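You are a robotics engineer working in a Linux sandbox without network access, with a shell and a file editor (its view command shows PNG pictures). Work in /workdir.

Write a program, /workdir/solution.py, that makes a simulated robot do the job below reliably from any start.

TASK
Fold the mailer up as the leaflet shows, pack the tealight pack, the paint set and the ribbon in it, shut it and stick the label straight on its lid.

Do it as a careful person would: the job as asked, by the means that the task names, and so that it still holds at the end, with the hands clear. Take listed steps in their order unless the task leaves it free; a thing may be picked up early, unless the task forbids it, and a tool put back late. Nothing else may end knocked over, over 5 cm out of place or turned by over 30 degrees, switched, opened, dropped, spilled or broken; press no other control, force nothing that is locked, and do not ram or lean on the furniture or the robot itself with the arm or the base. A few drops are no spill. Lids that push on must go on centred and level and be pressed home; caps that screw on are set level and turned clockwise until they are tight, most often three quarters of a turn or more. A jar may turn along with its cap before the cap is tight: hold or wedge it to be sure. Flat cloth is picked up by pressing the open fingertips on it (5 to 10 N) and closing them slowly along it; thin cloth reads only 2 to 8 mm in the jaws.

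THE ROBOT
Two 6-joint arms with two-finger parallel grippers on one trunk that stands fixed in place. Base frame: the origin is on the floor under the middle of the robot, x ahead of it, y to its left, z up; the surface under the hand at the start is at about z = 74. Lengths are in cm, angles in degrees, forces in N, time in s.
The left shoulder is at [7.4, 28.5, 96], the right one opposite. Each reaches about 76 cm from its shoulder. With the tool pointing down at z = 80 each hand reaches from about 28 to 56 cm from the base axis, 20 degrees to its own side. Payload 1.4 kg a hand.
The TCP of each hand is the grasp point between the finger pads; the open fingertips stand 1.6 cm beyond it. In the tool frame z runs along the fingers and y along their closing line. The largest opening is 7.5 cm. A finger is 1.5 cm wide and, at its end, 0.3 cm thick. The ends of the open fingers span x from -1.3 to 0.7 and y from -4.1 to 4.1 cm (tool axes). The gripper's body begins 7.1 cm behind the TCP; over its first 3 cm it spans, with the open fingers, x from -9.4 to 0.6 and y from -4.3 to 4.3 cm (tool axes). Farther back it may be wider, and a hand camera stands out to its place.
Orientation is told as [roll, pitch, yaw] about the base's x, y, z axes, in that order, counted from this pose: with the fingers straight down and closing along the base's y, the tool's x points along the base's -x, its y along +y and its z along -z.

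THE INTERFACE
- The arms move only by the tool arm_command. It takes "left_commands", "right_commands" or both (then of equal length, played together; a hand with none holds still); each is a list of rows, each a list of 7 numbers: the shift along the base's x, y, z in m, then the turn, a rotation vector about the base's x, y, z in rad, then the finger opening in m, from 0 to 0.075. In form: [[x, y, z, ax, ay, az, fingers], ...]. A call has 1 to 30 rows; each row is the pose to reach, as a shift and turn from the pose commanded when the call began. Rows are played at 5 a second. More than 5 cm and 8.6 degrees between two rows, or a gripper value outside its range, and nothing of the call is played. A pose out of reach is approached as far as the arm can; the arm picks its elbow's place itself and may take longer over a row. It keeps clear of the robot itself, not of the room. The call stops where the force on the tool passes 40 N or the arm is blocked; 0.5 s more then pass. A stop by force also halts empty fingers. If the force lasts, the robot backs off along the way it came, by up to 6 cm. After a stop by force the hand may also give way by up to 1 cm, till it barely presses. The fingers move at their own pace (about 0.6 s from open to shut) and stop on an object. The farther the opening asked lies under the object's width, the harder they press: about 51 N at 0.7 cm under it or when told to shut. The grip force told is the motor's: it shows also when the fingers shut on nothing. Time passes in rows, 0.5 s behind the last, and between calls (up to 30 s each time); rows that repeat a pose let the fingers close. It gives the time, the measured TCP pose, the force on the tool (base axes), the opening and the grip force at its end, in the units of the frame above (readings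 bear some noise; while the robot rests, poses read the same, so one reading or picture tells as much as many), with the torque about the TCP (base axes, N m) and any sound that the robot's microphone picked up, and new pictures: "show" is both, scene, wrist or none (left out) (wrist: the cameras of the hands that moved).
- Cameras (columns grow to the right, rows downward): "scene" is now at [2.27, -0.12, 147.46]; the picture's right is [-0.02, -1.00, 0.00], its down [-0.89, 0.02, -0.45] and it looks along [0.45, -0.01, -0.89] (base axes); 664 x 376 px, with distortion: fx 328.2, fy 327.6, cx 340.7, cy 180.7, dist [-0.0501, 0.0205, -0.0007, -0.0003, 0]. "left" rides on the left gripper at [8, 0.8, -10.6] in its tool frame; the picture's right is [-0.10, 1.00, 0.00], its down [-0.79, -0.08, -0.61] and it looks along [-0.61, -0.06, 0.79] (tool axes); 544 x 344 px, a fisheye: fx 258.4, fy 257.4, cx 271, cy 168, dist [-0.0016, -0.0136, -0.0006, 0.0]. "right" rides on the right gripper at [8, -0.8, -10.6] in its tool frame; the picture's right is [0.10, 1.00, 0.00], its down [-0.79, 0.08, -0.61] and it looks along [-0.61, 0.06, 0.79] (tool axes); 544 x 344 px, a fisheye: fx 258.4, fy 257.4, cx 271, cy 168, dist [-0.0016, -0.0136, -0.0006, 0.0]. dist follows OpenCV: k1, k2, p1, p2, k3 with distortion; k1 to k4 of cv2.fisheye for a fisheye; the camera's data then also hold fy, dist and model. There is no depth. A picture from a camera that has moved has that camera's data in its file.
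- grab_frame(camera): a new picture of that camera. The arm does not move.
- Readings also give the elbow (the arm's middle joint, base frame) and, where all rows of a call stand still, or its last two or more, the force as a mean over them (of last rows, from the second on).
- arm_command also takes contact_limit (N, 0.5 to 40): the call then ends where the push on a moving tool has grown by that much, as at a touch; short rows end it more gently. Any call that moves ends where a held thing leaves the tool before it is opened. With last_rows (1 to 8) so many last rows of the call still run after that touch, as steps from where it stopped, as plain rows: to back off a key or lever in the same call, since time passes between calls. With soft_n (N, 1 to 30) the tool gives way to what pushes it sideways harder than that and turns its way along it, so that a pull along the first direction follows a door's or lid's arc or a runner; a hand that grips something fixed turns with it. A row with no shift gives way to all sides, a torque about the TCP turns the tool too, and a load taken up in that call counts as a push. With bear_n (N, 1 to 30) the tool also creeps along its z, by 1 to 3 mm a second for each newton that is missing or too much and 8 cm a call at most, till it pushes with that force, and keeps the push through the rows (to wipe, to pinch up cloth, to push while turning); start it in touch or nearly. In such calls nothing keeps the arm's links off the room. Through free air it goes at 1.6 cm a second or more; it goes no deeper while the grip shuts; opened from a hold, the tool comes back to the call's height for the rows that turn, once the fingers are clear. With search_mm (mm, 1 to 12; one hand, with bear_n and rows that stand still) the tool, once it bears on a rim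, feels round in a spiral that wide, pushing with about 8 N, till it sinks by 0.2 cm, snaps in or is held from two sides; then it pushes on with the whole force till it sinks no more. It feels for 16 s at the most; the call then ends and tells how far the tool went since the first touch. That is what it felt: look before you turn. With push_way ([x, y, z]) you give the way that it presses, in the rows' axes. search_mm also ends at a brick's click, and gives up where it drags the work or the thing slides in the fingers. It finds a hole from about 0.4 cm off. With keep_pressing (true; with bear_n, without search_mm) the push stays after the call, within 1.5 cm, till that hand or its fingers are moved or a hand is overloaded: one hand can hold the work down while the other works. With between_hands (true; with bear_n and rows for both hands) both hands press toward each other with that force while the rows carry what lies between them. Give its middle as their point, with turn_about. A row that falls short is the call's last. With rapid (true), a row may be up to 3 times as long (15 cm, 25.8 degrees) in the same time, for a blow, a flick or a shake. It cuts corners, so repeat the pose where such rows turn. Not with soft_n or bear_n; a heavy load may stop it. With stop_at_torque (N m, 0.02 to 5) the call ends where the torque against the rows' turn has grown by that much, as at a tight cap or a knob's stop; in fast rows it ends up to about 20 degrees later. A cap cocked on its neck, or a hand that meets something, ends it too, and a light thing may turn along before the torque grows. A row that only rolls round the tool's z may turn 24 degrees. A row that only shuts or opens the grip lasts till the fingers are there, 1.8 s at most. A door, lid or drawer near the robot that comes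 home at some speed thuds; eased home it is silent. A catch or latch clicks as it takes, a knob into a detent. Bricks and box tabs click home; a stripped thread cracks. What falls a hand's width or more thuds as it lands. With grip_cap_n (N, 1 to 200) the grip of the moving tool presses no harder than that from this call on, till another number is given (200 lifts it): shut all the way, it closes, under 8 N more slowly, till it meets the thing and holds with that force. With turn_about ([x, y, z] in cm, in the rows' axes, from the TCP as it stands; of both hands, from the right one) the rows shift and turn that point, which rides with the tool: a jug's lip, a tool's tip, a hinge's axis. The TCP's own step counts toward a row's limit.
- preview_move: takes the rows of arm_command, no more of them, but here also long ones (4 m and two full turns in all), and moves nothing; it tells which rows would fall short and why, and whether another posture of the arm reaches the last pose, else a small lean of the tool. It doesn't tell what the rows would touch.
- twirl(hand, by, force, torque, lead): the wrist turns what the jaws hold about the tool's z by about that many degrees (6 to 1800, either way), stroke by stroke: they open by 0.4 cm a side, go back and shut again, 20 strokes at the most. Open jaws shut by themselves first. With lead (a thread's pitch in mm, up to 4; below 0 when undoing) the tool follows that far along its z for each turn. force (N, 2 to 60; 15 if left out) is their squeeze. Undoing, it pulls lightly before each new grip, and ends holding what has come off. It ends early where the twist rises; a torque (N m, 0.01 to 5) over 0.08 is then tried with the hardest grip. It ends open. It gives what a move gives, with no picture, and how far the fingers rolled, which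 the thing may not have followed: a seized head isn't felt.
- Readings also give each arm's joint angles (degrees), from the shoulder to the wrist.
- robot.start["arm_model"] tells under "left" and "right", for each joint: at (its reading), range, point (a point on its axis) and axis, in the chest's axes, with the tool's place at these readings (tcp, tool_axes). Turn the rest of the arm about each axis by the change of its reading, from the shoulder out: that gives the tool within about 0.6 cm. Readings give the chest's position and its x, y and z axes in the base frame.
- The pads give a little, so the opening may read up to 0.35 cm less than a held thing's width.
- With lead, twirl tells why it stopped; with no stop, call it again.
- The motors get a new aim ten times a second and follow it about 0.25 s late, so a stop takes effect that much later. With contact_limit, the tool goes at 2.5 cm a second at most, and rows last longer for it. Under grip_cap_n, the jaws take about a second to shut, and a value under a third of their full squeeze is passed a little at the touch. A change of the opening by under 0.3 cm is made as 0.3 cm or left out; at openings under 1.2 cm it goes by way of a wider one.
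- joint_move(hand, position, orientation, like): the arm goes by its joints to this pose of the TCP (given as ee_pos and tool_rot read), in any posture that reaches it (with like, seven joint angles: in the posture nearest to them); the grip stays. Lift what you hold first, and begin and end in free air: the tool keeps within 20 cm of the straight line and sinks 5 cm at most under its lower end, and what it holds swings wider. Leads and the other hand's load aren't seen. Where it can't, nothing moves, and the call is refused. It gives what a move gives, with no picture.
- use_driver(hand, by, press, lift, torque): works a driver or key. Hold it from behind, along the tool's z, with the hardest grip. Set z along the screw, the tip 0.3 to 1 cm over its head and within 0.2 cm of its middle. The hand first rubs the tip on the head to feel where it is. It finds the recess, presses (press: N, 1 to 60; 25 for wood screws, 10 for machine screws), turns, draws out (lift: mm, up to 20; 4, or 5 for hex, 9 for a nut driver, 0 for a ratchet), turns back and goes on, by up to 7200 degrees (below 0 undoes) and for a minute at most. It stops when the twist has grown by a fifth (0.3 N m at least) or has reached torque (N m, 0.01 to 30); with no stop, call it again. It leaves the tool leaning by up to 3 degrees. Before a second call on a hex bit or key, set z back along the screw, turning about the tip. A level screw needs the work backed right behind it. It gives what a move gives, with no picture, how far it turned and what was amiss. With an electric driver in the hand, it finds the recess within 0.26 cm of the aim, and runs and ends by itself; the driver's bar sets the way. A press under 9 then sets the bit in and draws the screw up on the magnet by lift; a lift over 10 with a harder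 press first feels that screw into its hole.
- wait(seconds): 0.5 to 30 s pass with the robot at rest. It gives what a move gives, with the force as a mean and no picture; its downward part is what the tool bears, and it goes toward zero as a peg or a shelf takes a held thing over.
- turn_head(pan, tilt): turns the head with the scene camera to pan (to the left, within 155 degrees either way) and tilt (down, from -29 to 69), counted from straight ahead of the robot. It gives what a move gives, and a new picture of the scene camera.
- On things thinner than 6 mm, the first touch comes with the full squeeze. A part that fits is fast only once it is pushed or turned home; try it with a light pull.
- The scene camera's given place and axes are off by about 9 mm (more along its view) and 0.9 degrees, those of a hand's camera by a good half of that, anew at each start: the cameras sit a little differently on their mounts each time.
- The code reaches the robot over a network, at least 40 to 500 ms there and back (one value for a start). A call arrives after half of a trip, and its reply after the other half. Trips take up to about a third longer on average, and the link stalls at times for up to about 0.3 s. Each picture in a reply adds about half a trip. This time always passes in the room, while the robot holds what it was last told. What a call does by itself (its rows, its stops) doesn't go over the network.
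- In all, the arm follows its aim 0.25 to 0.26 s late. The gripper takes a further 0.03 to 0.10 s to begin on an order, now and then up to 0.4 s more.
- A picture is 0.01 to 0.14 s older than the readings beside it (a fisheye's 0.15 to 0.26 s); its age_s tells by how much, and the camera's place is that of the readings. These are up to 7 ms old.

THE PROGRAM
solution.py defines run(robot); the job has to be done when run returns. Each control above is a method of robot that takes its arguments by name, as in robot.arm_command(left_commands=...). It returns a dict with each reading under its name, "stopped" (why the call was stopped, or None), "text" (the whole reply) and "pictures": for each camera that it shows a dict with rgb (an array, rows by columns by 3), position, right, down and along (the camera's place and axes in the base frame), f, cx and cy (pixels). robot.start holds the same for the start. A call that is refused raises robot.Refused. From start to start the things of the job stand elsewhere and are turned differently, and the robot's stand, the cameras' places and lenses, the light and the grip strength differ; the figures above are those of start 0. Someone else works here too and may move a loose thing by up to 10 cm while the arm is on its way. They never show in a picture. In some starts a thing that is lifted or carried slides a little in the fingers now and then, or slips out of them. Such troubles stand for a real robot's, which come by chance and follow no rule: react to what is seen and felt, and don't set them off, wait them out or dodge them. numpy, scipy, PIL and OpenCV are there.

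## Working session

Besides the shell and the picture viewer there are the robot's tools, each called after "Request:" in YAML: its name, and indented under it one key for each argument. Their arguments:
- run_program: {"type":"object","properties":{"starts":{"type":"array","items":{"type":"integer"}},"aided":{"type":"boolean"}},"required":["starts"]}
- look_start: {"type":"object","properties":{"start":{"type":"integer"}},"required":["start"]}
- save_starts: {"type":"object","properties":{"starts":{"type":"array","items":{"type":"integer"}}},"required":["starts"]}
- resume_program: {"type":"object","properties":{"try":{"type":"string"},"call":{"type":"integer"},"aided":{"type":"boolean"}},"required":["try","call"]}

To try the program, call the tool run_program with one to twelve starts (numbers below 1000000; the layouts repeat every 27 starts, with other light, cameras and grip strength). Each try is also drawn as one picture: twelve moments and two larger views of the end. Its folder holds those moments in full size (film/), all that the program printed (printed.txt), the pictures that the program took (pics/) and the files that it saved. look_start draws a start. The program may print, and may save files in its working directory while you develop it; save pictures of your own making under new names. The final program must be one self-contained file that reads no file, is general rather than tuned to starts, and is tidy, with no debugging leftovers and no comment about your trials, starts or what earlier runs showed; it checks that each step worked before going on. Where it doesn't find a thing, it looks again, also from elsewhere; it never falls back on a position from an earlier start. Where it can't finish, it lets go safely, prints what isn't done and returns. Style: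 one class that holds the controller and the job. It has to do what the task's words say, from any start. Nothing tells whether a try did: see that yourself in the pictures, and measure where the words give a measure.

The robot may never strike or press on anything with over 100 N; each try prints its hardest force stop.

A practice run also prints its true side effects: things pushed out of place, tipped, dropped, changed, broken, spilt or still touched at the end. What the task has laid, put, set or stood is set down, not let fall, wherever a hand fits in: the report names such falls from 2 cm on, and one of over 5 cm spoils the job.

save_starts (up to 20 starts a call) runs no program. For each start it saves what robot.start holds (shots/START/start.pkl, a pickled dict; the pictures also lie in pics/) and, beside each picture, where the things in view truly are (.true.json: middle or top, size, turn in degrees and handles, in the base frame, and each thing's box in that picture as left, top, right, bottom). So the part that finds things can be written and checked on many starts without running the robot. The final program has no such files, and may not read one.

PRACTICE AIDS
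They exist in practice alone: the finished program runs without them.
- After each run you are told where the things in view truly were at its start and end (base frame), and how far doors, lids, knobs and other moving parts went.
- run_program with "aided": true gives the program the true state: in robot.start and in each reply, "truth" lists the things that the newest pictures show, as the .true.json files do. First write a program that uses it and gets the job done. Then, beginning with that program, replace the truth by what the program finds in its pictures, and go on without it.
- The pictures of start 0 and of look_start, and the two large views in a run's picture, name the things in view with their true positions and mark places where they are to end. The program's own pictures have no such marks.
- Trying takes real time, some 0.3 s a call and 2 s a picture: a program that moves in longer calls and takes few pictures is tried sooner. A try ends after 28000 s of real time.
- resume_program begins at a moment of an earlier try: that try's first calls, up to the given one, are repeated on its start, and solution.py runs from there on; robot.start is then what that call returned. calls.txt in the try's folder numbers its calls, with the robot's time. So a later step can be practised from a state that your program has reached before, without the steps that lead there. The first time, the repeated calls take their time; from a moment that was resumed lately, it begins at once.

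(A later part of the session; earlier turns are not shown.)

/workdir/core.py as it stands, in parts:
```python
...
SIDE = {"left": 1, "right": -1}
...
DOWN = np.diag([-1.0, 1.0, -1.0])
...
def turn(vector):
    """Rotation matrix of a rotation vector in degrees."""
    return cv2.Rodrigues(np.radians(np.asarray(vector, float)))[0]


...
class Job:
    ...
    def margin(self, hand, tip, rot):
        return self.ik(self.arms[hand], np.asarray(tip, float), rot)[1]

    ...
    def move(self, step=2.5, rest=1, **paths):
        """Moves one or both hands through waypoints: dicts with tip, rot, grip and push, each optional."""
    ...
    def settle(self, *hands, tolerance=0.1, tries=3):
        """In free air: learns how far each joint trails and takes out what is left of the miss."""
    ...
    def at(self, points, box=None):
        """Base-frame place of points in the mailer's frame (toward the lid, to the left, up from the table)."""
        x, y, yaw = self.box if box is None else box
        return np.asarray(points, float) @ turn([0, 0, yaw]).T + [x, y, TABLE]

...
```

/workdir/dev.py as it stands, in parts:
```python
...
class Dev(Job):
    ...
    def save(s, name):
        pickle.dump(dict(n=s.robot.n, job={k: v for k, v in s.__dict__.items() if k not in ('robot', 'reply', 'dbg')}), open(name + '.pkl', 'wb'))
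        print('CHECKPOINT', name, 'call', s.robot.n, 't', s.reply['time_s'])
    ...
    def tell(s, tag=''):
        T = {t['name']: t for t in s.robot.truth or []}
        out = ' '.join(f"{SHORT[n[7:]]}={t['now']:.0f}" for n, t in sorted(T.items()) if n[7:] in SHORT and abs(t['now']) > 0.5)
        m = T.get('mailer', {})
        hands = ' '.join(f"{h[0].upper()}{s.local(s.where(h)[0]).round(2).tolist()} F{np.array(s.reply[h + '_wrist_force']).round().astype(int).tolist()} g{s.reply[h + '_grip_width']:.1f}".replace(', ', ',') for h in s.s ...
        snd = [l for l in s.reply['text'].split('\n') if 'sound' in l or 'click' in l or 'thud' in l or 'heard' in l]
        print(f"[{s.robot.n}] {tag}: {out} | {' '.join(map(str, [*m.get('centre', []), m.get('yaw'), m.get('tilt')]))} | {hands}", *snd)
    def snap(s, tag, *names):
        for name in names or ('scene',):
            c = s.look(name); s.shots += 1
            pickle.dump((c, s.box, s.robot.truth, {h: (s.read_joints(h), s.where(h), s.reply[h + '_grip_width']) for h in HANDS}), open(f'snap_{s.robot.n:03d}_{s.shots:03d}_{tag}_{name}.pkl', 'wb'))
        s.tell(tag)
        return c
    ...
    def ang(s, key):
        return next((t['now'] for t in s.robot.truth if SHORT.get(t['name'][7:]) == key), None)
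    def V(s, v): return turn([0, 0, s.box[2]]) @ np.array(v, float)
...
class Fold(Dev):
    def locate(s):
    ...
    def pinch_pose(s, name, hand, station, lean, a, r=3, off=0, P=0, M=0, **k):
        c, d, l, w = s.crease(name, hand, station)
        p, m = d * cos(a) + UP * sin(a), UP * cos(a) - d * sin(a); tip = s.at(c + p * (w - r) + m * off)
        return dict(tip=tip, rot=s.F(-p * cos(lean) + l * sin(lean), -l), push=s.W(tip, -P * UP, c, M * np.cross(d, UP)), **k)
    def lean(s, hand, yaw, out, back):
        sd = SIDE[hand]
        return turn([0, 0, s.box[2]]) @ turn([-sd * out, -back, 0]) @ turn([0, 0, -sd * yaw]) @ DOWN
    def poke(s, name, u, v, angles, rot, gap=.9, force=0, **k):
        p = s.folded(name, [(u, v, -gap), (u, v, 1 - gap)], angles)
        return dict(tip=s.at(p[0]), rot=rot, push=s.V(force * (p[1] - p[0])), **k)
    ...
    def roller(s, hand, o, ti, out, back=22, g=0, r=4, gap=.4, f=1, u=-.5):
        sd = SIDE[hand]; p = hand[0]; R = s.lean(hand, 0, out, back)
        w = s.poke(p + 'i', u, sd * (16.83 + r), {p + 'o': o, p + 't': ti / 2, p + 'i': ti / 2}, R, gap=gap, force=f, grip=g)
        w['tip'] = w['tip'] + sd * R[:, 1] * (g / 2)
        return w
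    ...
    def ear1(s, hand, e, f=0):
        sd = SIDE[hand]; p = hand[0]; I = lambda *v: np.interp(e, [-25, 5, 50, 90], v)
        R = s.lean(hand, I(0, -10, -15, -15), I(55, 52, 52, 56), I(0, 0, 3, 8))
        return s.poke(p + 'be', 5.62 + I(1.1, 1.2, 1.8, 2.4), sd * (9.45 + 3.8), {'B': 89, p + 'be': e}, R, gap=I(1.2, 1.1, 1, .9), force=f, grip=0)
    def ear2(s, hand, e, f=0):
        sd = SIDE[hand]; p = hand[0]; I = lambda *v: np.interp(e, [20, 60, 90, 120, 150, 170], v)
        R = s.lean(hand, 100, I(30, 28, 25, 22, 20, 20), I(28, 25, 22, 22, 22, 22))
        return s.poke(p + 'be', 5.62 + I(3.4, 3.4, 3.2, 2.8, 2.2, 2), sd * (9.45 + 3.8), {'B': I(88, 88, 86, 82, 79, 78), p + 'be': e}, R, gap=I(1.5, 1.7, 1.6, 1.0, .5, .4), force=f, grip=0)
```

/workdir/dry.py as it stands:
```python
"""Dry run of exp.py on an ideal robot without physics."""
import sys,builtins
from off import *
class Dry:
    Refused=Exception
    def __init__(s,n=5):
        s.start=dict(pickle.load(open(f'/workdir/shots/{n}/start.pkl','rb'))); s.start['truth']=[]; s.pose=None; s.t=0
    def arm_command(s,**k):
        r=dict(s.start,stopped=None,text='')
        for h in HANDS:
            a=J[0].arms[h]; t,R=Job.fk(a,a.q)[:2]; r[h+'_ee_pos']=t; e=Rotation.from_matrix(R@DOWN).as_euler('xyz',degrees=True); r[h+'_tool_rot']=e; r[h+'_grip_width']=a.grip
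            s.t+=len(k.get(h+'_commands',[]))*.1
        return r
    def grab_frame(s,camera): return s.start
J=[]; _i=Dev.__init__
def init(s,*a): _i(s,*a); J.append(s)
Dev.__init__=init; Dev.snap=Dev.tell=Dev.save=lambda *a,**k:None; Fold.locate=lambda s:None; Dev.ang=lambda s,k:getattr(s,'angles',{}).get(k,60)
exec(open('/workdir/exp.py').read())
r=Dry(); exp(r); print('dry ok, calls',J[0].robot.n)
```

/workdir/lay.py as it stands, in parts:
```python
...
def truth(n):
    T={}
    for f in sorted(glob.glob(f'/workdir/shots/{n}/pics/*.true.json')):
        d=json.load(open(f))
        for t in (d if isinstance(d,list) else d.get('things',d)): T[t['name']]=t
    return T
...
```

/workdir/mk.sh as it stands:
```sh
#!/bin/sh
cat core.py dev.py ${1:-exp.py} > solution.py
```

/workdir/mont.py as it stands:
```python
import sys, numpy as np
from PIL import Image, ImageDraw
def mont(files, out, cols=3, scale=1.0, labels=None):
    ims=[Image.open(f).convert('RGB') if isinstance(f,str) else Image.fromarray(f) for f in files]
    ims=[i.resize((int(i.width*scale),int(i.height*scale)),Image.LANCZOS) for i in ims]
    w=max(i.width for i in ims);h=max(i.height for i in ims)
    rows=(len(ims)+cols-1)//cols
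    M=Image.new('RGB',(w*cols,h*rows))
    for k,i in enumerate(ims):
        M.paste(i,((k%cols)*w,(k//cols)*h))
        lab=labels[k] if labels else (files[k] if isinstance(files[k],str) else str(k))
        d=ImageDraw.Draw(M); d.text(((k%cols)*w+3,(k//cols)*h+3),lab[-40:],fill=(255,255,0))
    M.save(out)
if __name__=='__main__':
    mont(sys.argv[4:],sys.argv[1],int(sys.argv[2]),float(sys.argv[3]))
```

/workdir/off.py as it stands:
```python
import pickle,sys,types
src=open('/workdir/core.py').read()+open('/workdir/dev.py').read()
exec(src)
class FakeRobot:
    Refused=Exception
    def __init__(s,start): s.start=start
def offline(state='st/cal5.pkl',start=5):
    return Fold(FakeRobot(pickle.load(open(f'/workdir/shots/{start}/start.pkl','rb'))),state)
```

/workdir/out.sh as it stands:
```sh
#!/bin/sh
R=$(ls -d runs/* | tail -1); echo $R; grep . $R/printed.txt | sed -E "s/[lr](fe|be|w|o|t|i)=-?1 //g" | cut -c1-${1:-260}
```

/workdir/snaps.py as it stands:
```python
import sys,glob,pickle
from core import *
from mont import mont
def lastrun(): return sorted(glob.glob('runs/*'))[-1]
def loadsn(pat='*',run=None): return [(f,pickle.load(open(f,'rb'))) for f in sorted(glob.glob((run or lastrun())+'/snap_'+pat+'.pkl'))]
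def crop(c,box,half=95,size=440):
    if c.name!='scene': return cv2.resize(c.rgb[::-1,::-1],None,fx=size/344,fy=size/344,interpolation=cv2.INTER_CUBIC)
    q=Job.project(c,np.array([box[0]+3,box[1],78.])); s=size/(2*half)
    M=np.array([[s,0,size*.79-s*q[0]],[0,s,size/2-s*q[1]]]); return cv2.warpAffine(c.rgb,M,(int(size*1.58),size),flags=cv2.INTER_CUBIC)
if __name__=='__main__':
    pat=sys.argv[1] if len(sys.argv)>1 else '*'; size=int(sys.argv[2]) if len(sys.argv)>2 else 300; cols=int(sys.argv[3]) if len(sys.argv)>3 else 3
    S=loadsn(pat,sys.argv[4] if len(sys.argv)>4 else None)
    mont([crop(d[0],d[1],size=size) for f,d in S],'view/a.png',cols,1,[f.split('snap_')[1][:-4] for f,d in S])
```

View /workdir/view/a.png

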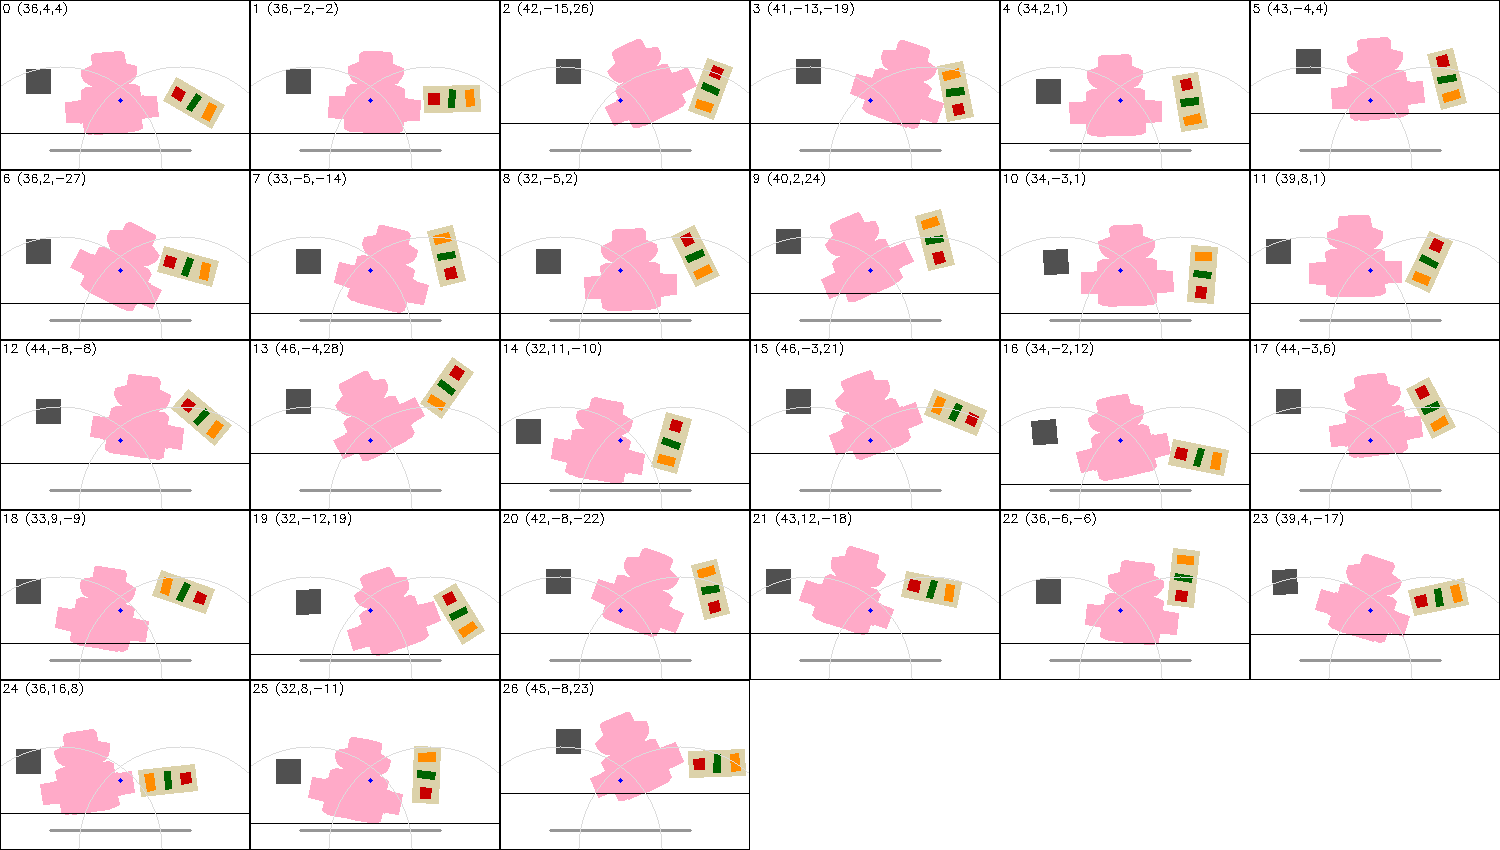

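```bash
cd /workdir; cp runs/038_start5/sq1.pkl st/; cat >> dev.py <<'EOF'
    def wall_hold(s, hand, z=2.2, P=0, g=0, box=None, **k):
        yaw = 0 if box is None else box[2] - s.box[2]
        return dict(tip=s.at([0, 9.47 * SIDE[hand], z], box), rot=turn([0, 0, yaw]) @ s.lean(hand, 0, 0, 22), grip=g, push=[0, 0, -P], **k)
    def tipped(s, hand, w, angle):
        T = turn(s.V([-SIDE[hand] * angle, 0, 0])); c = s.at([0, 9.97 * SIDE[hand], 0])
        return {**w, 'tip': c + T @ (w['tip'] - c), 'rot': T @ w['rot']}
    def frontear(s, hand, e, f=0):
        sd = SIDE[hand]; p = hand[0]
        return s.poke(p + 'fe', -8.62, sd * 12.95, {'F': 90, p + 'fe': e}, s.lean(hand, 90, 25, 0), gap=np.interp(e, [90, 150], [.9, .5]), force=f, grip=0)
    def rl(s, hand, o, ti, ou, g, gap, f, r=4.3): return {**s.roller(hand, o, ti, ou, g=g, gap=gap, f=f, r=r), 'step': 1.2}
def out(w, d, **k): return {**w, 'tip': w['tip'] - d * w['rot'][:, 2], 'push': [0, 0, 0], **k}
KEYS = ((45, 25, 45, 0, .8, .8), (70, 40, 35, 0, .6, 1.2), (88, 55, 25, 2, .4, 1.6), (90, 80, 20, 6, .3, 2), (90, 105, 15, 5.8, .3, 2), (90, 130, 10, 4.6, .3, 1))
EOF
cat > exp.py <<'EOF'
def exp(robot):
    j = Fold(robot, '/workdir/st/sq1.pkl'); j.locate()
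    j.move(right=j.wall_hold('right', 1, g=3)); j.move(right=j.wall_hold('right', g=3)); j.settle('right'); j.move(right=j.wall_hold('right'), rest=2)
    w = j.pinch_pose('F', 'left', 6, 30, 90, grip=2.5); j.move(left=[w, out(w, 8)]); j.snap('swapped')
    new = np.array([40.5, -5, 0]); j.move(right=[j.wall_hold('right', 2.8), j.wall_hold('right', 2.8, box=new), j.wall_hold('right', P=10, box=new)], rest=2); j.box = new; j.snap('moved'); j.locate(); print(j.box)
    fe = lambda e, f=0: j.frontear('left', e, f); j.show = ['left']
    j.move(left=[out(fe(-25), 9), fe(-25)]); j.tell('fe in')
    for part in (range(0, 91, 15), range(105, 171, 13)): j.move(left=[fe(e, 1 + e / 70) for e in part], rest=2); j.snap('fe')
    j.move(left=[fe(e) for e in (150, 130, 110, 90, 70)] + [out(fe(70), 9)]); j.snap('fe off'); j.locate()
    e1 = lambda e, f=0: j.ear1('left', e, f); e2 = lambda e, f=0: j.ear2('left', e, f)
    w = {**e1(-25), 'tip': j.at([10.8, 13, 1.5])}; j.move(left=[{**out(w, 10), 'tip': j.at([3, 22, 12])}, out(w, 8), w] + [e1(e, .5 + e / 70) for e in (-20, 5, 25, 45, 65, 85)], rest=2); j.snap('e1')
    j.move(left=[e1(60), e1(30), out(e1(25), 9), out(e2(20), 9), e2(20)]); j.tell('e2 in')
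    for part in ((40, 60, 75, 90), (105, 120), (135, 150)):
        j.move(left=[e2(e, 1 + e / 70) for e in part], rest=2); j.snap('ear%d' % part[-1])
    j.move(left=[e2(e) for e in (130, 110, 90, 70)] + [out(e2(70), 8)]); j.snap('ear', 'scene'); j.locate(); j.save('lears')
    w = j.roller('left', 20, 12, 50, gap=1, f=0)
    j.move(right=[j.tipped('right', j.wall_hold('right', P=3), a) for a in (7, 14)], left=[{**out(w, 10), 'tip': j.at([-3, 30, 16])}, out(w, 7)]); j.snap('lift')
    j.move(left=w); j.move(right=[j.tipped('right', j.wall_hold('right', P=5), 7), j.wall_hold('right', P=10)]); j.tell('down')
    for k in KEYS: j.move(left=j.rl('left', *k), rest=1, grip_cap_n=200); j.tell('r%d_%d' % k[:2])
    j.move(left=[j.wall_hold('left', 2.2, 3, g=3.8), j.wall_hold('left', 1.2, 3, g=3.8)], rest=2); j.tell('low')
    j.move(left=j.wall_hold('left', 1.2, 2), rest=4); j.tell('squeeze'); j.move(left=j.wall_hold('left', 1.2, 0, g=3), rest=2); j.snap('open'); j.locate(); j.save('box')
EOF
python3 dry.py && ./mk.sh
```

```text
[40.5 -5.   0. ]
dry ok, calls 207
```

Request:
resume_program:
  try: "038_start5"
  call: 178
  aided: true

```text
start 5: the program ran to its end; ended at 464 s after 44 calls; force stops 0; side effects: parcel right side is still touched; parcel right inner is still touched; picture: runs/039_start5/film.png
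truly, at the start (base frame, cm): mailer middle [42.6, -3.6, 74.1], turned -86.0 degrees; tealight pack middle [42.2, -40.5, 75.9], turned -73.0 degrees; mailer inside top [43.0, -3.6, 74.3], turned -86.0 degrees; paint set middle [50.9, -38.3, 75.9], turned -80.0 degrees; ribbon middle [59.6, -36.1, 75.8], turned -76.0 degrees; label middle [54.5, 31.0, 81.5], turned -90.0 degrees; mailer left front ear middle [33.0, 7.7, 74.1], turned to -0.0 degrees (shut 90.0, open 0.0); mailer front wall middle [33.8, -4.3, 74.1], turned to -0.0 degrees (shut 90.0, open 0.0); mailer left outer wall middle [41.6, 9.4, 74.1], turned to -0.0 degrees (shut 90.0, open 0.0); mailer left wall top middle [41.3, 12.8, 74.1], turned to 0.0 degrees (shut 90.0, open 0.0); mailer left inner wall middle [41.0, 16.3, 74.1], turned to 0.0 degrees (shut 90.0, open 0.0); mailer left back ear middle [50.3, 9.0, 74.1], turned to 0.0 degrees (shut 90.0, open 0.0); mailer right front ear middle [34.9, -16.2, 74.1], turned to -0.0 degrees (shut 90.0, open 0.0); mailer back wall middle [51.4, -2.9, 74.1], turned to -0.0 degrees (shut 90.0, open 0.0); mailer right outer wall middle [43.6, -16.6, 74.1], turned to -0.0 degrees (shut 90.0, open 0.0); mailer right wall top middle [43.8, -20.0, 74.1], turned to 0.0 degrees (shut 90.0, open 0.0)
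truly, at the end (base frame, cm): mailer middle [40.4, -5.9, 74.2], turned -91.0 degrees; tealight pack middle [42.2, -40.5, 75.9], turned -73.0 degrees; mailer inside top [40.8, -5.9, 74.3], turned -91.0 degrees; paint set middle [50.9, -38.3, 75.9], turned -80.0 degrees; ribbon middle [59.6, -36.1, 75.8], turned -76.0 degrees; mailer right inner wall middle [40.3, -15.1, 77.5], turned to 99.8 degrees (shut 90.0, open 0.0); mailer right outer wall middle [40.3, -15.7, 77.3], turned to 90.0 degrees (shut 90.0, open 0.0); mailer left outer wall middle [40.6, 4.0, 77.3], turned to 89.7 degrees (shut 90.0, open 0.0); mailer left inner wall middle [40.5, 3.2, 77.5], turned to 102.8 degrees (shut 90.0, open 0.0); mailer right front ear middle [37.1, -15.4, 77.2], turned to 89.5 degrees (shut 90.0, open 0.0); mailer left front ear middle [37.3, 3.7, 77.2], turned to 89.5 degrees (shut 90.0, open 0.0); mailer right wall top middle [40.3, -15.4, 80.5], turned to 80.7 degrees (shut 90.0, open 0.0); mailer left back ear middle [43.8, 3.6, 77.3], turned to 89.5 degrees (shut 90.0, open 0.0); mailer left wall top middle [40.5, 3.6, 80.5], turned to 76.3 degrees (shut 90.0, open 0.0); mailer front wall middle [34.7, -5.8, 77.3], turned to 88.4 degrees (shut 90.0, open 0.0); mailer right lid wing middle [47.1, -17.0, 85.9], turned to 8.5 degrees (shut 90.0, open 0.0)
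truly, parts that move: mailer left front ear turns from 90 (shut) to 0 (open) degrees: -0 at the start, -0 to 171.9 on the way, 89.5 at the end; mailer front wall turns from 90 (shut) to 0 (open) degrees: -0 at the start, -0 to 91.2 on the way, 88.4 at the end; mailer left outer wall turns from 90 (shut) to 0 (open) degrees: -0 at the start, -0 to 90.5 on the way, 89.7 at the end; mailer left wall top turns from 90 (shut) to 0 (open) degrees: 0 at the start, 0 to 98.1 on the way, 76.3 at the end; mailer left inner wall turns from 90 (shut) to 0 (open) degrees: 0 at the start, 0 to 105.5 on the way, 102.8 at the end; mailer left back ear turns from 90 (shut) to 0 (open) degrees: 0 at the start, -33.4 to 171.9 on the way, 89.5 at the end; mailer right front ear turns from 90 (shut) to 0 (open) degrees: -0 at the start, -0 to 89.8 on the way, 89.5 at the end; mailer back wall turns from 90 (shut) to 0 (open) degrees: -0 at the start, -0 to 90 on the way, 88.1 at the end
```

```bash
cd /workdir; ./out.sh 400 | sed -E 's/r(fe|be|w|o|t|i)=-?[0-9]+ //g'; python3 snaps.py '*' 200 4
```

```text
runs/039_start5
[186] swapped: B=88 F=89 | 41.8 0.0 74.2 -92.0 0 | R[-0.15,-9.45,2.14] F[-1,-1,1] g0.8
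[188] moved: B=88 F=89 | 40.2 -5.3 74.2 -90.0 0 | R[-0.47,-9.76,2.08] F[-3,0,12] g0.8
[40.23 -5.29  0.  ]
[189] fe in: F=89 | 40.2 -5.3 74.2 -90.0 0 | L[-7.68,12.09,3.27] F[0,0,0] g0.0
[191] fe: F=91 lbe=-33 lfe=102 | 40.6 -5.3 74.1 -91.0 0 | L[-3.22,10.35,3.18] F[-3,3,1] g0.0
[193] fe: B=88 F=89 lfe=172 | 40.3 -5.4 74.1 -90.0 0 | L[-5.06,6.02,3.23] F[4,0,1] g0.0
[195] fe off: B=88 F=89 lfe=94 | 40.3 -5.4 74.1 -90.0 0 | L[-2.58,15.15,11.2] F[0,0,-1] g0.0
[198] e1: lbe=81 lfe=94 | 40.3 -5.4 74.1 -90.0 0 | L[1.93,10.59,2.28] F[1,1,-1] g0.0
[200] e2 in: lbe=41 lfe=94 | 40.3 -5.4 74.1 -90.0 0 | L[5.71,13.69,3.72] F[0,1,1] g0.0
[202] ear90: lbe=88 lfe=94 | 40.3 -5.4 74.2 -90.0 0 | L[2.34,10.41,4.1] F[-1,3,-1] g0.0
[204] ear120: B=88 lbe=139 lfe=94 | 40.3 -5.4 74.1 -90.0 0 | L[2.88,7.53,4.03] F[-1,3,0] g0.0
[206] ear150: B=88 lbe=172 lfe=94 L=-11 | 40.4 -5.4 74.1 -90.0 0 | L[4.53,5.82,3.54] F[-2,2,1] g0.0
[208] ear: B=88 F=89 lfe=94 | 40.4 -5.4 74.1 -90.0 0 | L[-0.16,15.47,10.36] F[1,-2,0] g0.0
CHECKPOINT lears call 208 t 437.8
[210] lift: B=88 F=89 L=-11 | 40.3 -6.0 76.4 -90.0 13 | L[-2.6,25.53,8.03] F[1,0,0] g0.0
[212] down: B=88 F=89 li=7 lo=15 lt=8 | 40.4 -5.8 74.4 -91.0 1 | L[-0.41,20.4,3.77] F[0,0,0] g0.0
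[213] r45_25: F=89 li=8 lo=42 lt=9 | 40.4 -5.8 74.3 -91.0 1 | L[-0.57,16.95,8.79] F[0,1,0] g0.0
[214] r70_40: lbe=93 lfe=94 li=6 lo=77 lt=6 | 40.4 -5.8 74.3 -91.0 1 | L[-0.64,11.2,10.67] F[-1,1,-1] g0.0
[215] r88_55: lbe=93 lfe=94 li=13 lo=90 lt=28 | 40.4 -5.9 74.2 -91.0 0 | L[-0.56,7.92,9.41] F[-1,4,1] g1.9
[216] r90_80: lbe=93 lfe=94 li=13 lo=90 lt=58 | 40.4 -5.9 74.1 -91.0 0 | L[-0.46,7.81,7.28] F[-1,0,2] g6.0
[217] r90_105: lbe=93 lfe=94 li=11 lo=88 lt=91 | 40.4 -5.9 74.1 -91.0 0 | L[-0.53,7.86,5.31] F[-1,1,2] g5.7
[218] r90_130: lbe=93 lfe=94 li=33 lo=86 lt=87 | 40.4 -5.9 74.1 -91.0 0 | L[-0.39,7.7,4.5] F[-2,0,3] g4.6
[219] low: F=89 lbe=90 lfe=90 li=62 lo=89 lt=98 | 40.4 -5.9 74.1 -91.0 0 | L[-0.12,8.75,1.2] F[0,0,2] g3.9
[220] squeeze: F=88 lbe=90 lfe=90 li=106 lo=90 lt=75 | 40.4 -5.9 74.2 -91.0 0 | L[-0.11,9.14,1.13] F[1,-2,2] g0.8
[222] open: F=88 lbe=90 lfe=90 li=103 lo=90 lt=76 | 40.4 -5.9 74.2 -91.0 0 | L[-0.11,9.33,1.13] F[0,1,0] g3.0
CHECKPOINT box call 222 t 463.9
```

```bash
cd /workdir; cp runs/039_start5/{box,lears}.pkl st/; cp exp.py exp_left.py; cat > exp.py <<'EOF'
def exp(robot):
    j = Fold(robot, '/workdir/st/box.pkl'); j.locate(); j.show = ['left']
    def T(tag):
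        j.snap(tag, 'left'); print('   ', j.ang('lt'), j.ang('li'), j.ang('lo'), j.reply['left_grip_force'], j.robot.truth and j.ang('B'))
    top = lambda z, P: {**j.wall_hold('left', z, P), 'tip': j.at([0, 9.3, z]), 'rot': j.lean('left', 0, 0, 20)}
    j.move(left=[j.wall_hold('left', 7.5, 0, g=3), top(7.5, 0)], rest=3); j.settle('left'); T('above')
    for P in (5, 10, 16):
        j.move(left=top(6.6, P), rest=3); T('press%d' % P)
    j.move(left=[top(7.5, 0), j.wall_hold('left', 7.5, 0, g=3), j.wall_hold('left', 1.2, 0, g=3)], rest=2); T('in')
    j.move(left=j.wall_hold('left', 1.2, 2), rest=4); T('squeeze')
    j.move(left=j.wall_hold('left', .6, 0, g=3), rest=2); j.move(left=j.wall_hold('left', .6, 2), rest=4); T('squeeze low')
    j.move(left=j.wall_hold('left', 1.2, 0, g=3), rest=2); T('open'); j.save('box2')
EOF
python3 dry.py >/dev/null && ./mk.sh
```

```text
(no output)
```

Request:
resume_program:
  try: "039_start5"
  call: 222
  aided: true

```text
start 5: the program ran to its end; ended at 487 s after 18 calls; force stops 0; side effects: parcel right side is still touched; parcel right inner is still touched; picture: runs/040_start5/film.png
truly, at the start (base frame, cm): mailer middle [42.6, -3.6, 74.1], turned -86.0 degrees; tealight pack middle [42.2, -40.5, 75.9], turned -73.0 degrees; mailer inside top [43.0, -3.6, 74.3], turned -86.0 degrees; paint set middle [50.9, -38.3, 75.9], turned -80.0 degrees; ribbon middle [59.6, -36.1, 75.8], turned -76.0 degrees; label middle [54.5, 31.0, 81.5], turned -90.0 degrees; mailer left front ear middle [33.0, 7.7, 74.1], turned to -0.0 degrees (shut 90.0, open 0.0); mailer front wall middle [33.8, -4.3, 74.1], turned to -0.0 degrees (shut 90.0, open 0.0); mailer left outer wall middle [41.6, 9.4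, 74.1], turned to -0.0 degrees (shut 90.0, open 0.0); mailer left wall top middle [41.3, 12.8, 74.1], turned to 0.0 degrees (shut 90.0, open 0.0); mailer left inner wall middle [41.0, 16.3, 74.1], turned to 0.0 degrees (shut 90.0, open 0.0); mailer left back ear middle [50.3, 9.0, 74.1], turned to 0.0 degrees (shut 90.0, open 0.0); mailer right front ear middle [34.9, -16.2, 74.1], turned to -0.0 degrees (shut 90.0, open 0.0); mailer back wall middle [51.4, -2.9, 74.1], turned to -0.0 degrees (shut 90.0, open 0.0); mailer right outer wall middle [43.6, -16.6, 74.1], turned to -0.0 degrees (shut 90.0, open 0.0); mailer right wall top middle [43.8, -20.0, 74.1], turned to 0.0 degrees (shut 90.0, open 0.0)
truly, at the end (base frame, cm): mailer middle [40.4, -5.9, 74.1], turned -91.0 degrees; tealight pack middle [42.2, -40.5, 75.9], turned -73.0 degrees; mailer inside top [40.8, -5.9, 74.3], turned -91.0 degrees; paint set middle [50.9, -38.3, 75.9], turned -80.0 degrees; ribbon middle [59.6, -36.1, 75.8], turned -76.0 degrees; label middle [54.5, 31.0, 81.5], turned -90.0 degrees; mailer right inner wall middle [40.3, -15.1, 77.5], turned to 99.7 degrees (shut 90.0, open 0.0); mailer right outer wall middle [40.3, -15.7, 77.3], turned to 90.0 degrees (shut 90.0, open 0.0); mailer left outer wall middle [40.5, 4.0, 77.3], turned to 89.6 degrees (shut 90.0, open 0.0); mailer left inner wall middle [40.5, 3.3, 77.4], turned to 92.1 degrees (shut 90.0, open 0.0); mailer right front ear middle [37.1, -15.3, 77.2], turned to 89.6 degrees (shut 90.0, open 0.0); mailer right wall top middle [40.3, -15.4, 80.5], turned to 80.7 degrees (shut 90.0, open 0.0); mailer left front ear middle [37.3, 3.7, 77.2], turned to 89.5 degrees (shut 90.0, open 0.0); mailer left wall top middle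 [40.5, 3.6, 80.5], turned to 87.2 degrees (shut 90.0, open 0.0); mailer front wall middle [34.7, -5.8, 77.3], turned to 89.1 degrees (shut 90.0, open 0.0); mailer right lid wing middle [46.9, -17.0, 85.9], turned to 8.5 degrees (shut 90.0, open 0.0)
truly, parts that move: mailer left front ear turns from 90 (shut) to 0 (open) degrees: -0 at the start, -0 to 171.9 on the way, 89.5 at the end; mailer front wall turns from 90 (shut) to 0 (open) degrees: -0 at the start, -0 to 90 on the way, 89.1 at the end; mailer left outer wall turns from 90 (shut) to 0 (open) degrees: -0 at the start, -0 to 90.5 on the way, 89.6 at the end; mailer left wall top turns from 90 (shut) to 0 (open) degrees: 0 at the start, 0 to 98.1 on the way, 87.2 at the end; mailer left inner wall turns from 90 (shut) to 0 (open) degrees: 0 at the start, 0 to 105.5 on the way, 92.1 at the end; mailer left back ear turns from 90 (shut) to 0 (open) degrees: 0 at the start, -33.4 to 171.9 on the way, 89.5 at the end; mailer right front ear turns from 90 (shut) to 0 (open) degrees: -0 at the start, -0 to 89.8 on the way, 89.6 at the end; mailer back wall turns from 90 (shut) to 0 (open) degrees: -0 at the start, -0 to 88.1 on the way, 88.1 at the end
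```

```bash
cd /workdir; ./out.sh 400 | sed -E 's/r(fe|be|w|o|t|i)=-?[0-9]+ //g'; python3 snaps.py '*' 300 3
```

```text
runs/040_start5
[225] above: lbe=90 lfe=90 li=102 lo=90 lt=77 | 40.4 -5.9 74.2 -91.0 0 | L[-0.03,9.31,7.45] F[-1,0,1] g0.0
    77.0 102.2 89.7 46.7 None
[227] press5: lbe=90 lfe=90 li=97 lo=90 lt=83 | 40.4 -5.9 74.1 -91.0 0 | L[-0.29,9.45,6.69] F[-1,0,7] g0.0 heard: click, click
    82.6 96.7 89.6 46.6 None
[229] press10: lbe=90 lfe=90 li=94 lo=90 lt=85 | 40.4 -5.9 74.1 -91.0 0 | L[-0.4,9.36,6.54] F[0,0,13] g0.0
    84.8 94.5 90.2 45.7 None
[231] press16: lbe=90 lfe=90 li=91 lo=90 lt=88 | 40.4 -5.9 74.1 -91.0 0 | L[-0.49,9.37,6.4] F[0,0,17] g0.0
    88.1 91.2 90.3 45.7 None
[233] in: F=89 lbe=90 lfe=90 li=91 lo=90 lt=88 | 40.4 -5.9 74.1 -91.0 0 | L[0.06,9.42,1.2] F[0,-1,0] g3.0
    88.3 91.0 89.6 0.1 None
[235] squeeze: F=89 lbe=90 lfe=90 li=92 lo=90 lt=89 | 40.4 -5.9 74.1 -91.0 0 | L[-0.04,9.5,0.98] F[0,2,2] g0.8
    88.8 91.7 89.7 60.1 None
[238] squeeze low: F=89 lbe=90 lfe=90 li=92 lo=90 lt=88 | 40.4 -5.9 74.1 -91.0 0 | L[-0.02,9.55,0.46] F[0,0,3] g0.8
    88.1 92.4 89.7 60.3 None
[240] open: F=89 lbe=90 lfe=90 li=92 lo=90 lt=87 | 40.4 -5.9 74.1 -91.0 0 | L[-0.14,9.9,0.89] F[1,-2,0] g3.0
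    87.2 92.1 89.6 0.0 None
CHECKPOINT box2 call 240 t 486.9
```

```bash
cd /workdir; cp runs/040_start5/box2.pkl st/; cat > t1.py <<'EOF'
from lay import truth
from off import *
j=offline()
for a in j.arms.values(): a.error[:]=0
for n in range(27):
    T=truth(n); s=f'{n:2d}'
    for k in ('tealight pack','paint set','ribbon'):
        if k not in T: s+='   ---'; continue
        t=T[k]; c=np.array(t['centre']); tip=np.r_[c[:2],75.3]; d=np.hypot(c[0]-6,c[1]+30)
        yaws=[t['yaw']+f for f in (0,180)] if k!='ribbon' else range(-60,170,15)
        best=[max((j.margin('right',tip,turn([0,0,y])@turn([0,-b,0])@DOWN),(y+180)%360-180) for y in yaws) for b in ((22,) if k!='ribbon' else (0,15))]
        s+=f' | {c[0]:.0f},{c[1]:.0f} d{d:.0f} y{t["yaw"]:.0f} '+' '.join(f'm{m:.0f}@{y:.0f}' for m,y in best)
    print(s)
EOF
python3 t1.py
```

```text
 0 | 34,-44 d32 y-28 m10@-28 | 39,-37 d33 y-35 m11@-35 | 43,-29 d37 y-31 m12@75 m16@45
 1 | 41,-50 d40 y4 m16@4 | 41,-41 d37 y-3 m13@-3 | 41,-32 d35 y1 m13@60 m14@-60
 2 | 37,-42 d33 y-108 m6@-108 | 46,-45 d42 y-115 m7@65 | 54,-48 d51 y-111 m3@90 m4@-15
 3 | 53,-41 d48 y104 m7@-76 | 44,-42 d40 y97 m13@-83 | 36,-44 d33 y101 m14@45 m13@30
 4 | 30,-36 d25 y-77 m8@-77 | 39,-35 d34 y-84 m9@-84 | 48,-33 d42 y-80 m10@75 m13@0
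 5 | 42,-40 d38 y-73 m15@-73 | 51,-38 d46 y-80 m9@-80 | 60,-36 d54 y-76 m1@105 m2@0
 6 | 39,-42 d36 y-12 m12@-12 | 42,-34 d36 y-19 m12@-19 | 44,-25 d39 y-15 m12@-60 m16@-15
 7 | 56,-36 d50 y107 m5@-73 | 47,-38 d42 y100 m12@-80 | 39,-40 d34 y104 m13@45 m14@45
 8 | 39,-41 d35 y-61 m13@-61 | 47,-37 d42 y-68 m14@-68 | 55,-34 d50 y-64 m4@90 m6@0
 9 | 64,-30 d58 y107 m-3@-73 | 55,-32 d49 y100 m5@-80 | 46,-34 d41 y104 m11@75 m15@0
10 | 47,-42 d43 y89 m10@-91 | 38,-41 d34 y82 m9@-98 | 29,-40 d25 y86 m12@-30 m9@45
11 | 36,-26 d30 y-112 m11@68 | 44,-29 d38 y-119 m14@61 | 52,-33 d47 y-115 m7@90 m9@0
12 | 46,-47 d43 y-38 m15@-38 | 52,-40 d47 y-45 m11@-45 | 58,-34 d52 y-41 m3@105 m4@0
13 | 59,-33 d53 y-121 m3@59 | 66,-38 d61 y-128 m-5@52 | 74,-43 d69 y-125 m-12@150 m-13@-15
14 | 30,-23 d25 y-103 m8@77 | 39,-25 d33 y-110 m12@70 | 47,-28 d41 y-106 m10@75 m14@0
15 | 58,-34 d52 y160 m7@-20 | 54,-42 d50 y153 m9@-27 | 51,-51 d49 y157 m5@75 m6@-30
16 | 30,-48 d30 y-9 m9@-9 | 32,-39 d27 y-16 m7@-16 | 33,-30 d27 y-12 m13@0 m10@75
17 | 48,-34 d43 y-59 m14@-59 | 56,-30 d50 y-66 m5@-66 | 64,-26 d58 y-62 m-2@135 m-3@0
18 | 52,-23 d47 y163 m12@-17 | 49,-32 d43 y156 m15@-24 | 46,-40 d41 y160 m11@60 m14@-15
19 | 31,-49 d31 y-56 m9@-56 | 38,-44 d35 y-63 m13@-63 | 46,-39 d41 y-59 m11@60 m14@-15
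20 | 59,-43 d55 y106 m1@-74 | 50,-45 d47 y99 m9@-81 | 42,-47 d40 y103 m11@45 m16@-30
21 | 49,-40 d44 y-9 m15@-9 | 50,-31 d45 y-16 m14@-16 | 52,-22 d47 y-12 m7@105 m9@15
22 | 65,-32 d59 y87 m-6@87 | 56,-32 d50 y80 m4@80 | 47,-30 d41 y84 m11@75 m14@0
23 | 48,-43 d44 y15 m14@15 | 47,-34 d41 y8 m16@8 | 45,-25 d39 y12 m12@75 m17@0
24 | 39,-15 d36 y-171 m13@9 | 40,-24 d35 y-178 m11@2 | 41,-33 d35 y-174 m13@60 m15@-60
25 | 52,-28 d46 y91 m6@91 | 43,-28 d37 y84 m8@84 | 34,-28 d28 y88 m13@0 m10@75
26 | 49,-57 d51 y6 m7@6 | 49,-48 d46 y-1 m12@-1 | 48,-39 d43 y3 m9@75 m12@-15
```

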